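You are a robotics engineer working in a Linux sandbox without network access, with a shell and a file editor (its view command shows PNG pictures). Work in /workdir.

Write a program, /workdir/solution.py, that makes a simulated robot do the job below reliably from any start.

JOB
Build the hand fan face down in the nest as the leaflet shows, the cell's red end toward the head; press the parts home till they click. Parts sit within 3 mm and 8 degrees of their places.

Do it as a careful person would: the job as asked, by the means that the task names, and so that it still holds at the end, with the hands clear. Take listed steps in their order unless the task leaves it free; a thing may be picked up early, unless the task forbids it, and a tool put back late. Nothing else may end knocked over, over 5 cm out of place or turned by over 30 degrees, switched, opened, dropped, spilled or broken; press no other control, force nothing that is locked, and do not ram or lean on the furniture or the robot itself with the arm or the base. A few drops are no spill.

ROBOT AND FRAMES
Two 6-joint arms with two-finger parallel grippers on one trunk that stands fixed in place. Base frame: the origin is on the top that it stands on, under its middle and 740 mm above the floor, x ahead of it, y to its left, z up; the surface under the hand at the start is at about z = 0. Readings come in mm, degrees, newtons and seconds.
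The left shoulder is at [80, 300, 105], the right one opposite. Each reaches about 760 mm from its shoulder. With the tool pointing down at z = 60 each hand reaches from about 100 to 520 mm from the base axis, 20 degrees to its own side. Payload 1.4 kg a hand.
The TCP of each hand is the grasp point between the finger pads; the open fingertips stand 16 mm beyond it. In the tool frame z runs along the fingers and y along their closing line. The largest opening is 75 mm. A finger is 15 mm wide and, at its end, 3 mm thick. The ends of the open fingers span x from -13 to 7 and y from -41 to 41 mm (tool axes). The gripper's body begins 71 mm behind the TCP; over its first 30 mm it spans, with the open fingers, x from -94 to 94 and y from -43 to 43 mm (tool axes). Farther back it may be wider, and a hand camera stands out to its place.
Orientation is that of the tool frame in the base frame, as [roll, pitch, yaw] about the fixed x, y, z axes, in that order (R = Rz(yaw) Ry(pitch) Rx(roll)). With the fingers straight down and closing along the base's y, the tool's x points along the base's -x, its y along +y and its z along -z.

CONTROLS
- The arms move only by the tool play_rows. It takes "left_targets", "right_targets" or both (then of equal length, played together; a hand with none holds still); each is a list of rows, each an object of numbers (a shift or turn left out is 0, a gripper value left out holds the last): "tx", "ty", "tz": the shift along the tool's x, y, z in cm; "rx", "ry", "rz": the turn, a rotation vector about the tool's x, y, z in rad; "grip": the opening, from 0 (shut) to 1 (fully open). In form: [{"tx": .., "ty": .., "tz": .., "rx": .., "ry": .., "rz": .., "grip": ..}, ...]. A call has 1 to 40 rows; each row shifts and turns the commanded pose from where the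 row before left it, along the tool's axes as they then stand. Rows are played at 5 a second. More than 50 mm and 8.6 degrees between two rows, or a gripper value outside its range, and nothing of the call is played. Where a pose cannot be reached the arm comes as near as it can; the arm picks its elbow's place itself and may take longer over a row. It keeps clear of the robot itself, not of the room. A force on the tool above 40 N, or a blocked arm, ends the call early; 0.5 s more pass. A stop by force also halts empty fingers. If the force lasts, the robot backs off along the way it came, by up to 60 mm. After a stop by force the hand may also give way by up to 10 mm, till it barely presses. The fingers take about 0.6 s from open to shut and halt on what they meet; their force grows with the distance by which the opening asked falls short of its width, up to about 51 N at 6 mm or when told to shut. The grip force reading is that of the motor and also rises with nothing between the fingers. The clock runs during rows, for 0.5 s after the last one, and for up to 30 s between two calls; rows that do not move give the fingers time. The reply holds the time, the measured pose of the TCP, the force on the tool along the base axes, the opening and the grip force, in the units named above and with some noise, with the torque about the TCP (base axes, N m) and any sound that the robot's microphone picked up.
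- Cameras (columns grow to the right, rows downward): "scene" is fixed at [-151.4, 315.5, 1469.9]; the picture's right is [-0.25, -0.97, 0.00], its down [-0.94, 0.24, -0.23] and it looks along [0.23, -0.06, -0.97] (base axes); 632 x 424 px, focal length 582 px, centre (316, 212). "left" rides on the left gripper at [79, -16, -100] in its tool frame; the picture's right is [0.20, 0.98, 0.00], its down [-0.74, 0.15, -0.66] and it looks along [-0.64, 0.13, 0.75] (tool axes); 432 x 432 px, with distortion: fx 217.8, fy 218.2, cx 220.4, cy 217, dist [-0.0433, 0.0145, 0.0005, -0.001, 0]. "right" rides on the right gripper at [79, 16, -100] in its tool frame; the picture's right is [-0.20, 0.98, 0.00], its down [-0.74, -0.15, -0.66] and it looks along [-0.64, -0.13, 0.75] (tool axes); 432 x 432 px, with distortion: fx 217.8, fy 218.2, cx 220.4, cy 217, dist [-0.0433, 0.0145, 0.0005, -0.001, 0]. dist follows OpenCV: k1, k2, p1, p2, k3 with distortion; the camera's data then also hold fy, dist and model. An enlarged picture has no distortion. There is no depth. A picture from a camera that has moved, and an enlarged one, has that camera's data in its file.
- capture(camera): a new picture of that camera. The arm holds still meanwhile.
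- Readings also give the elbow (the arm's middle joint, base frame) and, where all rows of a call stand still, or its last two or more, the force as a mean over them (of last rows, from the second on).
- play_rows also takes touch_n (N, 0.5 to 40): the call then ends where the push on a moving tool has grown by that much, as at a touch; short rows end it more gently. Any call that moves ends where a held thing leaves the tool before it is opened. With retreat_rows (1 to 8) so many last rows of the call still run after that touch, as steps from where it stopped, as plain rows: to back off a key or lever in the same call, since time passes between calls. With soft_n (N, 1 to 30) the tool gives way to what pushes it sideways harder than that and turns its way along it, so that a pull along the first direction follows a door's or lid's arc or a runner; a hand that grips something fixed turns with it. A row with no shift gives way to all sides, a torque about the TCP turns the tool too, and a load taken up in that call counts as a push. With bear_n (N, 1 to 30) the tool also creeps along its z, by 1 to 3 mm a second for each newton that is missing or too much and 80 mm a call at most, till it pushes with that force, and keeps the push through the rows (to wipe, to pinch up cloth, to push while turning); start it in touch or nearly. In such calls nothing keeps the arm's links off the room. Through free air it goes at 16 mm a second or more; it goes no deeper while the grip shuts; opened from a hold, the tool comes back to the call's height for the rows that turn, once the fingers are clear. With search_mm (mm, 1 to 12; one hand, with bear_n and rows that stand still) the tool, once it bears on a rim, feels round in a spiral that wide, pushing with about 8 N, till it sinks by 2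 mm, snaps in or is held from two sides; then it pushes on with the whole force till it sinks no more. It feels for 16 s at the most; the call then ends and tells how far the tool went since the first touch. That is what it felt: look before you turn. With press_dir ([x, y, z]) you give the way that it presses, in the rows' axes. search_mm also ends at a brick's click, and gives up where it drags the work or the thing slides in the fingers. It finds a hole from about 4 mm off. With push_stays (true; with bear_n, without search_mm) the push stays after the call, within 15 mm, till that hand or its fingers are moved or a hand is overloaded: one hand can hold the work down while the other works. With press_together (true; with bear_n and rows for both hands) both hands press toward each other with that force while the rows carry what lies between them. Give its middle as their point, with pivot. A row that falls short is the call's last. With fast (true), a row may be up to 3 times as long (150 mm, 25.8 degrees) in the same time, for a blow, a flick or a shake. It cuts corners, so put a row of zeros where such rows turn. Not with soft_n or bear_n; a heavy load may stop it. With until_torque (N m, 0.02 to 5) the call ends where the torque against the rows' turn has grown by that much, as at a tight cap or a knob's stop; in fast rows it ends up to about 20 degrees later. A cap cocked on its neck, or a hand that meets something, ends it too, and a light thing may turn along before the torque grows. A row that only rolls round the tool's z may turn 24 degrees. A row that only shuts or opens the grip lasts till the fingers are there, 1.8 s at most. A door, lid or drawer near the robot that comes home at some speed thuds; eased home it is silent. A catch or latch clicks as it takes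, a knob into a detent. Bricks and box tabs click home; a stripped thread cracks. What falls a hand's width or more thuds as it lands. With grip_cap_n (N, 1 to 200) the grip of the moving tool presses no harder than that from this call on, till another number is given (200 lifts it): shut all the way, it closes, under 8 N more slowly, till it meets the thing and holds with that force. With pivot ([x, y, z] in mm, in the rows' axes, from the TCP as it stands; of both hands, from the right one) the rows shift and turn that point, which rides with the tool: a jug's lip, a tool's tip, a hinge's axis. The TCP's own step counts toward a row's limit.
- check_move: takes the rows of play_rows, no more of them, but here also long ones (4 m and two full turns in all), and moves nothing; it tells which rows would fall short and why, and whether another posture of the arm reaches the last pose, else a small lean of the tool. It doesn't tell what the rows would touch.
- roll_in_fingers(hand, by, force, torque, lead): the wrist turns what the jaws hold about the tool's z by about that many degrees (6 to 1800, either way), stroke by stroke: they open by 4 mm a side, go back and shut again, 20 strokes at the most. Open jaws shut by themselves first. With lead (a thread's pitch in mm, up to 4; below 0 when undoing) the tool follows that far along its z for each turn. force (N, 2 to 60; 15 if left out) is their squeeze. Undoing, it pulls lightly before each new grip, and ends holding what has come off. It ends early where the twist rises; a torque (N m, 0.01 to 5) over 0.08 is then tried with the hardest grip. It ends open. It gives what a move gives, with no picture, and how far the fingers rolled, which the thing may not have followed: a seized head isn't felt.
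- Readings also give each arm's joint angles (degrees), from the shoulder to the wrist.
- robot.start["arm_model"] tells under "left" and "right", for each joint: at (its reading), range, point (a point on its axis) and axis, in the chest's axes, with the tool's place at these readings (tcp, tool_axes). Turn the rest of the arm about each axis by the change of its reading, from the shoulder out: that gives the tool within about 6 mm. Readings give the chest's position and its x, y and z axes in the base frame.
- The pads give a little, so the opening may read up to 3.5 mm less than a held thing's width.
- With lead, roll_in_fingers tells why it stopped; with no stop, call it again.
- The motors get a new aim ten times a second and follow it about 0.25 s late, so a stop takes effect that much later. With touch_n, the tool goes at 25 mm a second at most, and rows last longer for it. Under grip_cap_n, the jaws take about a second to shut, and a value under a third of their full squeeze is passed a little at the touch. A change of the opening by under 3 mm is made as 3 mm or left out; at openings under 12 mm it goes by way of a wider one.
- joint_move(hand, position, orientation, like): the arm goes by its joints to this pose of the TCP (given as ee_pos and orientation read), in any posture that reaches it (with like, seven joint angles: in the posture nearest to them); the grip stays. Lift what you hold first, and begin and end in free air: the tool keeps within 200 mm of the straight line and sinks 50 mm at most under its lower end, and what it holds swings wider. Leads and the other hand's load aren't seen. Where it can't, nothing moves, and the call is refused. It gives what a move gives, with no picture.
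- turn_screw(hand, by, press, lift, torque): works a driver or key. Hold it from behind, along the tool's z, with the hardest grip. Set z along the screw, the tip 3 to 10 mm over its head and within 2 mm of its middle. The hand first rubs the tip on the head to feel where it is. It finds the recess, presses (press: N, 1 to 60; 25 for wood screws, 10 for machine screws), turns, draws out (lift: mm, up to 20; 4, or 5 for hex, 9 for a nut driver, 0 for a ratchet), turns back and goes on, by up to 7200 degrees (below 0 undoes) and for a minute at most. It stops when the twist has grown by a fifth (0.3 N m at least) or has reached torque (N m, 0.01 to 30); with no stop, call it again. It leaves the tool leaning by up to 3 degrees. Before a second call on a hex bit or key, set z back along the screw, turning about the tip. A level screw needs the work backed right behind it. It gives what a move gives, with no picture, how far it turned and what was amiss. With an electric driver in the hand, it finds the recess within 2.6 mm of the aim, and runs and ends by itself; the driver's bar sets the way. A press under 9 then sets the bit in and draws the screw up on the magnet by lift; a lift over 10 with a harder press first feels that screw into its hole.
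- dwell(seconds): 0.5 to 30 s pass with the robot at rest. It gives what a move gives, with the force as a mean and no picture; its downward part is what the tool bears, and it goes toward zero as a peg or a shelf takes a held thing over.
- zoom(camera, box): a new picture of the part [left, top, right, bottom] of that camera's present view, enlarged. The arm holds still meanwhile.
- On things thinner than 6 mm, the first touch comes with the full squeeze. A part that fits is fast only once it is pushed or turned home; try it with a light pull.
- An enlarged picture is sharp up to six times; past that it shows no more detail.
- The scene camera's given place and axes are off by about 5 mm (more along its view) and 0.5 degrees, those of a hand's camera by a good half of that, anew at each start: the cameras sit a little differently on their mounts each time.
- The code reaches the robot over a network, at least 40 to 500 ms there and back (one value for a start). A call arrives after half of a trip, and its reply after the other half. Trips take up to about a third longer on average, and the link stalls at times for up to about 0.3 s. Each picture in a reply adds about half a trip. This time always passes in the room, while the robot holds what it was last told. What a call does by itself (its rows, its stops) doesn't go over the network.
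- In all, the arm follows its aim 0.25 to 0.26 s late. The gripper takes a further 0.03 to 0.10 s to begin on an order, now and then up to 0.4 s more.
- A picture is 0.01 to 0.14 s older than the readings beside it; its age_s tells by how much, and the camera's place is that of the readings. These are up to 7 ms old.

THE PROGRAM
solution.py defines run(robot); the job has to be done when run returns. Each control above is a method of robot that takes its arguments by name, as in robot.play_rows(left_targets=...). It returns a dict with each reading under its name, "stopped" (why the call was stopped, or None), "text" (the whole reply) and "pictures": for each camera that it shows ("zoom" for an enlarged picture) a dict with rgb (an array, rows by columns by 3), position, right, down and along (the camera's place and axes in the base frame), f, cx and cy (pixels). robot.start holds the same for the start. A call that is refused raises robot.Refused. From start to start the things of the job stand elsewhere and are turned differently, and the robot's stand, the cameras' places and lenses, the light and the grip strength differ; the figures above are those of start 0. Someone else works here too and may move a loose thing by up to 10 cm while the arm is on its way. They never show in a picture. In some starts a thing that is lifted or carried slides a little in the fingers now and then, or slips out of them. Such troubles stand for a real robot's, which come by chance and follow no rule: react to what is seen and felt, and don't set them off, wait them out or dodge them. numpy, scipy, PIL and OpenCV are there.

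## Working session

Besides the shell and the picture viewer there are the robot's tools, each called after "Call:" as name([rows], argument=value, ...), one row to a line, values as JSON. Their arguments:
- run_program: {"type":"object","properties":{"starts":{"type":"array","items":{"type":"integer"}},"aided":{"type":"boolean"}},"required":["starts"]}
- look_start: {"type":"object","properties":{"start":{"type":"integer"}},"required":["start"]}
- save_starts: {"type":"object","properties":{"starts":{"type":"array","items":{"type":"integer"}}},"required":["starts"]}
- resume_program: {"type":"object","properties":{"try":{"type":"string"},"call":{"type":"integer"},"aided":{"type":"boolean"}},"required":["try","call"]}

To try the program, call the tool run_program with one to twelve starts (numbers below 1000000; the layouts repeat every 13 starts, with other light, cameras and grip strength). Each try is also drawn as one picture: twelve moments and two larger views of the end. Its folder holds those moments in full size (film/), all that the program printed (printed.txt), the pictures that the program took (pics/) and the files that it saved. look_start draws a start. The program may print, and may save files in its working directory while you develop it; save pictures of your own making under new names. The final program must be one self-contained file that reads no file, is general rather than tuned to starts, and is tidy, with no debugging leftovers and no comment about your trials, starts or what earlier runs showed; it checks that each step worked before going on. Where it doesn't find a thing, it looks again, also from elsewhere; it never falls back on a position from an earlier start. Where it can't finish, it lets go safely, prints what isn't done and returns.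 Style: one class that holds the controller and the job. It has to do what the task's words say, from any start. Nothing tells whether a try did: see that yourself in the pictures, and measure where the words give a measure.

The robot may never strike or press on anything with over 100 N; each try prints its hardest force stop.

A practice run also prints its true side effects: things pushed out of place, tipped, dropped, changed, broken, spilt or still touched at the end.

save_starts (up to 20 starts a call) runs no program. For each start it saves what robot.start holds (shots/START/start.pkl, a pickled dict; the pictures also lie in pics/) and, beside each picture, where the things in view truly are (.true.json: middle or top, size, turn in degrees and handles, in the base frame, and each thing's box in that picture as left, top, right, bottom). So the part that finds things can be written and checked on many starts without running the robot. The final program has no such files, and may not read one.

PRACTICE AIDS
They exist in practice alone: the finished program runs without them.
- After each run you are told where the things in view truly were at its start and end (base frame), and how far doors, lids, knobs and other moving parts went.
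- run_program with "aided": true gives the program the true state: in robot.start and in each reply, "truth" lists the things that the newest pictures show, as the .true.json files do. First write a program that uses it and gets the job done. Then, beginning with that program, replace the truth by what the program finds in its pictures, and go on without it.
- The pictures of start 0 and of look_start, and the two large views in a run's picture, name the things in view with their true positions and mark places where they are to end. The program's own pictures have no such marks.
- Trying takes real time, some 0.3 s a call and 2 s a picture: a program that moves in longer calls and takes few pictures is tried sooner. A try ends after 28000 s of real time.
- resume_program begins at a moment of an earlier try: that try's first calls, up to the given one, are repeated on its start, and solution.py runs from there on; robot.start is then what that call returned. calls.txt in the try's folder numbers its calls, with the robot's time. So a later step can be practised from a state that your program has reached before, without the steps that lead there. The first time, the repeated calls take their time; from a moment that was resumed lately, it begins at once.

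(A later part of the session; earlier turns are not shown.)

```bash
cd /workdir; ls; wc -l src/*
```

```text
__pycache__
dev
mk
pics
runs
shots
solution.py
src
start0
tmp
  148 src/a_geo.py
  296 src/b_vis.py
  201 src/c_models.py
  171 src/d_arm.py
  447 src/e_job.py
  210 src/f_find.py
  123 src/g_plan.py
  342 src/h_move.py
    4 src/z_run.py
 1942 total
```

```bash
cd /workdir; cat src/a_geo.py src/b_vis.py
```

```text
"""Builds the hand fan in its nest, part by part as the leaflet shows.

Lengths are in mm and angles in degrees. Every part has an edge model in its own frame (origin under its
middle, +y toward the fan's head). Laying these models on the camera pictures gives the parts' poses, the
errors of the arms' readings and the pose of whatever is in the fingers.
"""
from types import SimpleNamespace

import cv2
import numpy as np
from scipy import ndimage
from scipy.optimize import least_squares
from scipy.spatial import cKDTree
from scipy.spatial.transform import Rotation

# ---------------------------------------------------------------- poses


def pose(p=(0, 0, 0), R=None):
    T = np.eye(4)
    T[:3, 3] = p
    if R is not None:
        T[:3, :3] = R
    return T


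def rot(axes, degrees):
    return Rotation.from_euler(axes, degrees, degrees=True).as_matrix()


def spin(axis, degrees):
    return pose(R=rot(axis, degrees))


def inv(T):
    return pose(-T[:3, :3].T @ T[:3, 3], T[:3, :3].T)


def apply(T, points):
    return np.asarray(points, float) @ T[:3, :3].T + T[:3, 3]


def rotvec(R):
    return Rotation.from_matrix(R[:3, :3]).as_rotvec()


def turn(vector):
    return cv2.Rodrigues(np.asarray(vector, float))[0]


def unit(v):
    return v / (np.linalg.norm(v, axis=-1, keepdims=True) + 1e-12)


def heading(T):
    return np.degrees(np.arctan2(T[1, 0] - T[0, 1], T[0, 0] + T[1, 1]))


def upright(T):
    return T[2, 2] > 0.7


def wrap(angle, period=360):
    return (angle + period / 2) % period - period / 2


def offset(A, B):
    """Shift (mm) and turn (radians) that bring pose A to pose B, in base axes."""
    return np.r_[B[:3, 3] - A[:3, 3], rotvec(B[:3, :3] @ A[:3, :3].T)]


def nudged(T, step):
    return pose(T[:3, 3] + step[:3], turn(step[3:]) @ T[:3, :3])


def raised(T, height):
    return pose([0, 0, height]) @ T


# ---------------------------------------------------------------- meshes


def loft(rings, closed=False):
    """Mesh through a row of equally long point rings, joined up or capped at both ends."""
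    rings = np.asarray(rings, float)
    n, m = rings.shape[:2]
    faces = []
    for i in range(n if closed else n - 1):
        for j in range(m):
            a, b, c, d = i * m + j, i * m + (j + 1) % m, (i + 1) % n * m + (j + 1) % m, (i + 1) % n * m + j
            faces += [(a, b, c), (a, c, d)]
    if not closed:
        for j in range(1, m - 1):
            faces += [(0, j + 1, j), ((n - 1) * m, (n - 1) * m + j, (n - 1) * m + j + 1)]
    V, F = rings.reshape(-1, 3), np.array(faces)
    return V, F if np.linalg.det(V[F]).sum() > 0 else F[:, ::-1]


def lathe(profile, first=0, last=360, sides=48):
    """An (r, z) outline turned about z."""
    r, z = np.array(profile, float).T
    whole = last - first == 360
    angles = np.radians(np.linspace(first, last, sides + 1)[:sides + 1 - whole])
    return loft([np.c_[r * np.cos(a), r * np.sin(a), z] for a in angles], whole)


def turned(profile):
    """A full round body with this (r, z) side."""
    a = np.arange(32) * np.pi / 16
    return loft([np.c_[r * np.cos(a), r * np.sin(a), np.full(32, z)] for r, z in profile])


def tube(inner, outer, low, high, **kw):
    return lathe([(inner, low), (outer, low), (outer, high), (inner, high)], **kw)


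def disc(radius, low, high, at=(0, 0), sides=32):
    a = np.arange(sides) * 2 * np.pi / sides
    return prism(np.c_[at[0] + radius * np.cos(a), at[1] + radius * np.sin(a)], low, high)


def prism(outline, low, high, axes=(0, 1, 2)):
    """An outline drawn out along the third of the given axes."""
    return loft([np.c_[outline, np.full(len(outline), h)][:, np.argsort(axes)] for h in (low, high)])


def box(x0, x1, y0, y1, z0, z1):
    return prism([(x0, y0), (x1, y0), (x1, y1), (x0, y1)], z0, z1)


def wire(path):
    """A hair-thin mesh along a level path."""
    path = np.array(path, float)
    side = np.cross(unit(np.gradient(path, axis=0)), [0, 0, 1])
    a = np.arange(4)[:, None] * np.pi / 2
    return loft([p + 0.1 * (np.cos(a) * s + np.sin(a) * [0, 0, 1]) for p, s in zip(path, side)])


def moved(mesh, T):
    return apply(T, mesh[0]), mesh[1]


def repeated(meshes, times):
    return [moved(mesh, spin("z", 360 * k / times)) for mesh in meshes for k in range(times)]


def mirrored(mesh):
    return [mesh, (mesh[0] * [-1, 1, 1], mesh[1][:, ::-1])]


def solid(meshes, plain=()):
    """Meshes joined into one shape, with the edges that a camera can see; those of plain meshes are left out."""
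    marked, meshes = len(meshes), [*meshes, *plain]
    starts = np.cumsum([0] + [len(V) for V, _ in meshes])
    V = np.vstack([V for V, _ in meshes])
    F = np.vstack([F + s for (_, F), s in zip(meshes, starts)])
    a, b, c = V[F].transpose(1, 0, 2)
    normal = unit(np.cross(b - a, c - a))
    sides = np.sort(F[:, [0, 1, 1, 2, 2, 0]].reshape(-1, 2), axis=1)
    order = np.lexsort(sides.T)
    edges, beside = sides[order[::2]], order.reshape(-1, 2) // 3
    bend = np.abs((normal[beside[:, 0]] * normal[beside[:, 1]]).sum(1))
    keep = (bend < 0.99995) & (edges[:, 0] < starts[marked])
    return SimpleNamespace(V=V, F=F, normal=normal, edges=edges[keep], beside=beside[keep], sharp=bend[keep] < 0.93,
                           gleam=0)


def joined(items):
    """One shape made of (shape, pose) pairs."""
    vertices, faces = (np.cumsum([0] + [len(getattr(shape, key)) for shape, _ in items]) for key in "VF")
    pieces = [(apply(T, s.V), s.F + v, s.normal @ T[:3, :3].T, s.edges + v, s.beside + f, s.sharp)
              for (s, T), v, f in zip(items, vertices, faces)]
    names = "V", "F", "normal", "edges", "beside", "sharp"
    return SimpleNamespace(gleam=0, **{name: np.concatenate(piece) for name, piece in zip(names, zip(*pieces))})


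def facing(shape, eye):
    return ((eye - shape.V[shape.F[:, 0]]) * shape.normal).sum(1) > 0


def hides(shape, eye, points):
    """Which of the points lie behind the shape as seen from the eye."""
    a, b, c = (shape.V[shape.F[facing(shape, eye)]] - eye).transpose(1, 0, 2)
    volume = (a * np.cross(b, c)).sum(1)[:, None]
    rays = (points - eye).astype(np.float32)
    u, v, w = (rays @ (np.cross(p, q) / volume).T.astype(np.float32) for p, q in ((b, c), (c, a), (a, b)))
    beyond = 1 + 0.25 / np.linalg.norm(rays, axis=1, keepdims=True)
    return ((np.minimum(np.minimum(u, v), w) > 0) & (u + v + w > beyond)).any(1)


def outline(shape, eye, count):
    """Evenly spread points on the visible edges, as edge numbers and shares of their length."""
    front = facing(shape, eye)[shape.beside]
    seen = np.flatnonzero((front[:, 0] != front[:, 1]) | (shape.sharp & front[:, 0]))
    a, b = shape.V[shape.edges[seen]].transpose(1, 0, 2)
    length = np.linalg.norm(np.cross(b - a, unit(a - eye)), axis=1) + 1e-6
    ends = np.cumsum(length)
    marks = (np.arange(count) + 0.5) * ends[-1] / count
    k = np.searchsorted(ends, marks)
    edge, share = seen[k], 1 - (ends[k] - marks) / length[k]
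    free = ~hides(shape, eye, on_edges(shape, edge, share)[0])
    return edge[free], share[free]


def on_edges(shape, edge, share):
    a, b = shape.V[shape.edges[edge]].transpose(1, 0, 2)
    return a + share[:, None] * (b - a), unit(b - a)


# ---------------------------------------------------------------- pictures


def camera_pose(picture):
    axes = np.c_[picture["right"], picture["down"], picture["along"]]
    return pose(picture["position"], Rotation.from_matrix(axes).as_matrix())


def as_view(picture, T):
    """A picture without distortion, taken from the camera pose T."""
    rgb = picture["rgb"]
    return SimpleNamespace(T=T, rgb=rgb, f=picture["f"], c=np.array([picture["cx"], picture["cy"]]) - 0.5,
                           size=np.array(rgb.shape[1::-1]), screens=[], responses={}, ignored=np.zeros(rgb.shape[:2], np.float32),
                          
                           smooth=cv2.GaussianBlur(rgb.astype(np.float32), (0, 0), 0.7))


def project(view, points):
    X = apply(inv(view.T), points)
    return view.c + view.f * X[..., :2] / np.maximum(X[..., 2:], 1)


def inside(view, uv, margin=3):
    return ((uv > margin) & (uv < view.size - 1 - margin)).all(-1)


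def ground(view, uv, height=0):
    """Where the rays through these pixels meet a level plane."""
    rays = np.insert((np.asarray(uv) - view.c) / view.f, 2, 1, axis=-1) @ view.T[:3, :3].T
    return view.T[:3, 3] + rays * (height - view.T[2, 3]) / np.minimum(rays[..., 2:], -1e-3)


def sample(image, uv):
    uv = np.float32(uv)
    return cv2.remap(image, uv[..., 0], uv[..., 1], cv2.INTER_LINEAR, borderMode=cv2.BORDER_REPLICATE)


def pixels_per_mm(view, point):
    return view.f / max(apply(inv(view.T), point)[2], 1)


def unscreened(view, X, screens=()):
    """Which points are in the picture and behind none of the (shape, pose) screens."""
    uv = project(view, X).clip(-9, 9999)
    keep = inside(view, uv) & (sample(view.ignored, uv[None])[0] < 0.5 if len(X) else True)
    for screen, S in [*view.screens, *screens]:
        keep[keep] = ~hides(screen, apply(inv(S), view.T[:3, 3]), apply(inv(S), X[keep]))
    return keep


def visible(view, shape, T, screens, count):
    edge, share = outline(shape, apply(inv(T), view.T[:3, 3]), count)
    keep = unscreened(view, apply(T, on_edges(shape, edge, share)[0]), screens)
    return edge[keep], share[keep]


def silhouette(view, shape, T):
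    """Mask of the pixels that the shape covers."""
    mask = np.zeros(view.size[::-1], np.uint8)
    corners = apply(T, shape.V)[shape.F[facing(shape, apply(inv(T), view.T[:3, 3]))]]
    corners = corners[(apply(inv(view.T), corners)[..., 2] > 5).all(1)]
    for triangle in np.rint(project(view, corners)).astype(np.int32):
        cv2.fillConvexPoly(mask, triangle, 1)
    return mask


def ignoring(view, things):
    """The view with the edges of these (shape, pose) pairs left out of all fits."""
    ignored = np.zeros_like(view.ignored)
    for shape, T in things:
        X = apply(T, on_edges(shape, *visible(view, shape, T, (), 5000))[0])
        for u, v in np.rint(project(view, X)).astype(int):
            cv2.circle(ignored, (u, v), 2, 1, -1)
    return SimpleNamespace(**{**vars(view), "ignored": ignored, "responses": {}})


def green(view, clearly=0.07):
    r, g, b = view.smooth.transpose(2, 0, 1)
    return ((g - r) / (g + r + 10) > clearly) & (g > 0.95 * b)


def screened(view):
    """Mask of the pixels that the view's own hand covers."""
    mask = np.zeros(view.size[::-1], np.uint8)
    for shape, T in view.screens:
        mask |= silhouette(view, shape, T)
    return mask


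def red(r, g, b):
    return r - max(g, b) > 0.1 * (r + g + b + 30)


def pale(r, g, b):
    return min(r, g, b) > 85


def tinted(view, part, T):
    """Whether a part at T shows the colour that marks it."""
    if part.tint is None:
        return True
    test, *points = part.tint
    colours = sample(view.smooth, project(view, apply(T, points))[None])[0]
    return sum(test(*colour) for colour in colours) > len(points) / 2


def lines(view, X, along):
    """Pixels of edge points and the normals of the edges there."""
    uv = project(view, X)
    t = unit(project(view, X + 0.1 * along) - uv)
    return uv, np.stack([-t[..., 1], t[..., 0]], -1)


def match(view, uv, normal, spread, gleam):
    """Offset along the normal to the likeliest colour step for each edge point, and how much it counts.

    With a gleam (pixels) it seeks the middle of a bright line of that half width instead."""
    reach = int(2.5 * (spread + gleam)) + 4
    s = np.arange(-reach, reach + 1)
    line = uv[:, None] + s[:, None] * normal[:, None]
    side = normal[:, None, ::-1] * [1.5, -1.5]
    colour = sum(sample(view.smooth, line + k * side) for k in (-1, 0, 1)) / 3
    if gleam:
        g = -0.5 * gleam ** 2 * ndimage.gaussian_filter1d(colour[..., 0], gleam, order=2, mode="nearest")[:, 1:-1]
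    else:
        g = np.linalg.norm(colour[:, 2:] - colour[:, :-2], axis=2) / 2
    a, b, c = g[:, :-2], g[:, 1:-1], g[:, 2:]
    at = s[2:-2] + np.clip(0.5 * (a - c) / np.minimum(a - 2 * b + c, -1e-6), -0.5, 0.5)
    faint = np.minimum(2.5 + 0.045 * colour[:, 2:-2].mean(2), 8)
    weight = ((b > a) & (b >= c) & (b > 2)) * b / (b + faint) * np.exp(-0.5 * (at / spread) ** 2)
    best = np.arange(len(uv)), weight.argmax(1)
    return at[best], weight[best]


def slopes(view, X, normal, centre):
    """How far edge points move along their normals (pixels) for a shift and a turn about the centre."""
    Y = apply(inv(view.T), X)
    g = np.c_[normal, -(normal * Y[:, :2]).sum(1) / Y[:, 2]] * view.f / Y[:, 2:] @ view.T[:3, :3].T
    return np.c_[g, np.cross(X - centre, g)]


def responses(view, shrink):
    """For eight directions, how clearly an edge of that direction passes each pixel of a smaller copy."""
    if shrink not in view.responses:
        small = cv2.resize(view.smooth, None, fx=1 / shrink, fy=1 / shrink, interpolation=cv2.INTER_AREA)
        gx, gy = (cv2.Sobel(small, cv2.CV_32F, *d, scale=1 / 8) for d in ((1, 0), (0, 1)))
        g = [np.linalg.norm(gx * np.float32(np.cos(a)) + gy * np.float32(np.sin(a)), axis=2)
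             for a in np.arange(8) * np.pi / 8]
        heed = 1 - 0.7 * cv2.resize(view.ignored, small.shape[1::-1], interpolation=cv2.INTER_AREA)
        view.responses[shrink] = [cv2.GaussianBlur(heed * (g[k] - g[k - 4]).clip(0) / (g[k] + 6), (0, 0), 0.8)
                                  for k in range(8)]
    return view.responses[shrink]


def search(view, shape, poses, radius, cell, screens=(), keep=4):
    """The best fitting few of the poses, each shifted level by up to the radius."""
    scale = pixels_per_mm(view, poses[0][:3, 3])
    shrink = max(1, round(cell * scale))
    n = int(min(radius * scale / shrink + 1, 150))
    maps = [cv2.copyMakeBorder(m, n, n, n, n, cv2.BORDER_CONSTANT, value=float(m.mean()))
            for m in responses(view, shrink)]
    found = []
    for T in poses:
        X, along = on_edges(shape, *visible(view, shape, T, screens, 350))
        if len(X) < 15:
            continue
        X = apply(T, X)
        uv, normal = lines(view, X, along @ T[:3, :3].T)
        kinds = np.round(np.arctan2(normal[:, 1], normal[:, 0]) * 8 / np.pi).astype(int) % 8
        cells = np.clip((uv + 0.5) / shrink, 0, np.array(maps[0].shape[::-1]) - 2 * n - 1).astype(int)
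        score = sum(maps[k][v:v + 2 * n + 1, u:u + 2 * n + 1] for k, (u, v) in zip(kinds, cells)) / (len(X) + 10)
        middle = X.mean(0)
        for _ in range(2):
            _, best, _, at = cv2.minMaxLoc(score)
            cv2.circle(score, at, 3, 0, -1)
            shift = ground(view, project(view, middle) + (np.array(at) - n) * shrink, middle[2]) - middle
            found.append((best, pose(shift) @ T))
    return [T for _, T in sorted(found, key=lambda f: -f[0])[:keep]]


def spread_of(sigma, axes=np.eye(4)):
    """Covariance for deviations given in mm and degrees along and about the axes of a pose."""
    R = np.kron(np.eye(2), axes[:3, :3])
    return R @ np.diag(np.r_[sigma[:3], np.radians(sigma[3:])] ** 2) @ R.T


def fit(sights, T, sigma, reach, screens=(), expected=None, count=700, bloom=0.05):
    """Pose that lays each (view, shape) pair's edges on its picture, from up to reach (mm) off.

    It is held to the expected pose by sigma. Edges may all lie wide or narrow by the bloom (mm), so size alone
    does not settle the distance. Gives the pose T, its covariance (spread), the share of the edges that were met,
    and as gain the length of edge that was met beyond chance."""
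    expected = T if expected is None else expected
    firm = np.linalg.inv(spread_of(sigma) if np.ndim(sigma) == 1 else sigma)
    view, shape = sights[0]
    widest = max(reach * pixels_per_mm(view, apply(T, shape.V.mean(0))), 2)
    for spread in np.geomspace(widest, 1.2, 2 + int(np.log(widest / 1.2) / 0.5)):
        marks = [(view, shape, *on_edges(shape, *visible(view, shape, T, screens, count))) for view, shape in sights]
        marks = [m for m in marks if len(m[2]) > 5]
        if not marks:
            return SimpleNamespace(T=T, met=0.0, gain=0.0, spread=np.linalg.inv(firm))
        for _ in range(3):
            H, b, met, gain = np.pad(firm, (0, 1)), np.append(firm @ offset(T, expected), 0), [], 0
            H[6, 6] = (bloom + 0.2 * sights[0][1].gleam) ** -2
            for view, shape, X, along in marks:
                X, scale = apply(T, X), pixels_per_mm(view, T[:3, 3])
                uv, normal = lines(view, X, along @ T[:3, :3].T)
                away, weight = match(view, uv, normal, spread, shape.gleam * scale)
                J, arms = slopes(view, X, normal, T[:3, 3]), X - X.mean(0)
                J = np.c_[J, (J[:, :3] * arms).sum(1) / np.linalg.norm(arms, axis=1).mean()]
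                met.append(weight)
                gain += (weight - 0.25).sum() * np.median(np.linalg.norm(np.diff(uv, axis=0), axis=1)) / scale
                weight = weight / (spread ** 2 + 2 * away ** 2) * 250 / count
                H += J.T @ (J * weight[:, None])
                b += J.T @ (away * weight)
            T = nudged(T, np.linalg.solve(H, b)[:6])
    met = np.concatenate(met)
    return SimpleNamespace(T=T, met=met.sum() / (len(met) + 10), gain=gain, spread=np.linalg.inv(H)[:6, :6])


def best_fit(view, shape, guesses, *args, **more):
    """The best of the fits that begin at the guesses."""
    fits = [fit([(view, shape)], T, *args, **more) for T in guesses]
    return max(fits, key=lambda f: f.gain, default=SimpleNamespace(T=None, met=0.0, gain=-np.inf))


def likelier(usual, unusual):
    """The usual fit, unless the unusual one explains the picture clearly better."""
    return unusual if unusual.met > 0.4 and unusual.gain > 1.2 * max(usual.gain, 0) + 3 else usual


def at_height(view, part, T, height):
    """The pose T moved along the line of sight till it has the given height."""
    ray = apply(T, part.middle) - view.T[:3, 3]
    return pose(ray * (height - T[2, 3]) / ray[2]) @ T
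```

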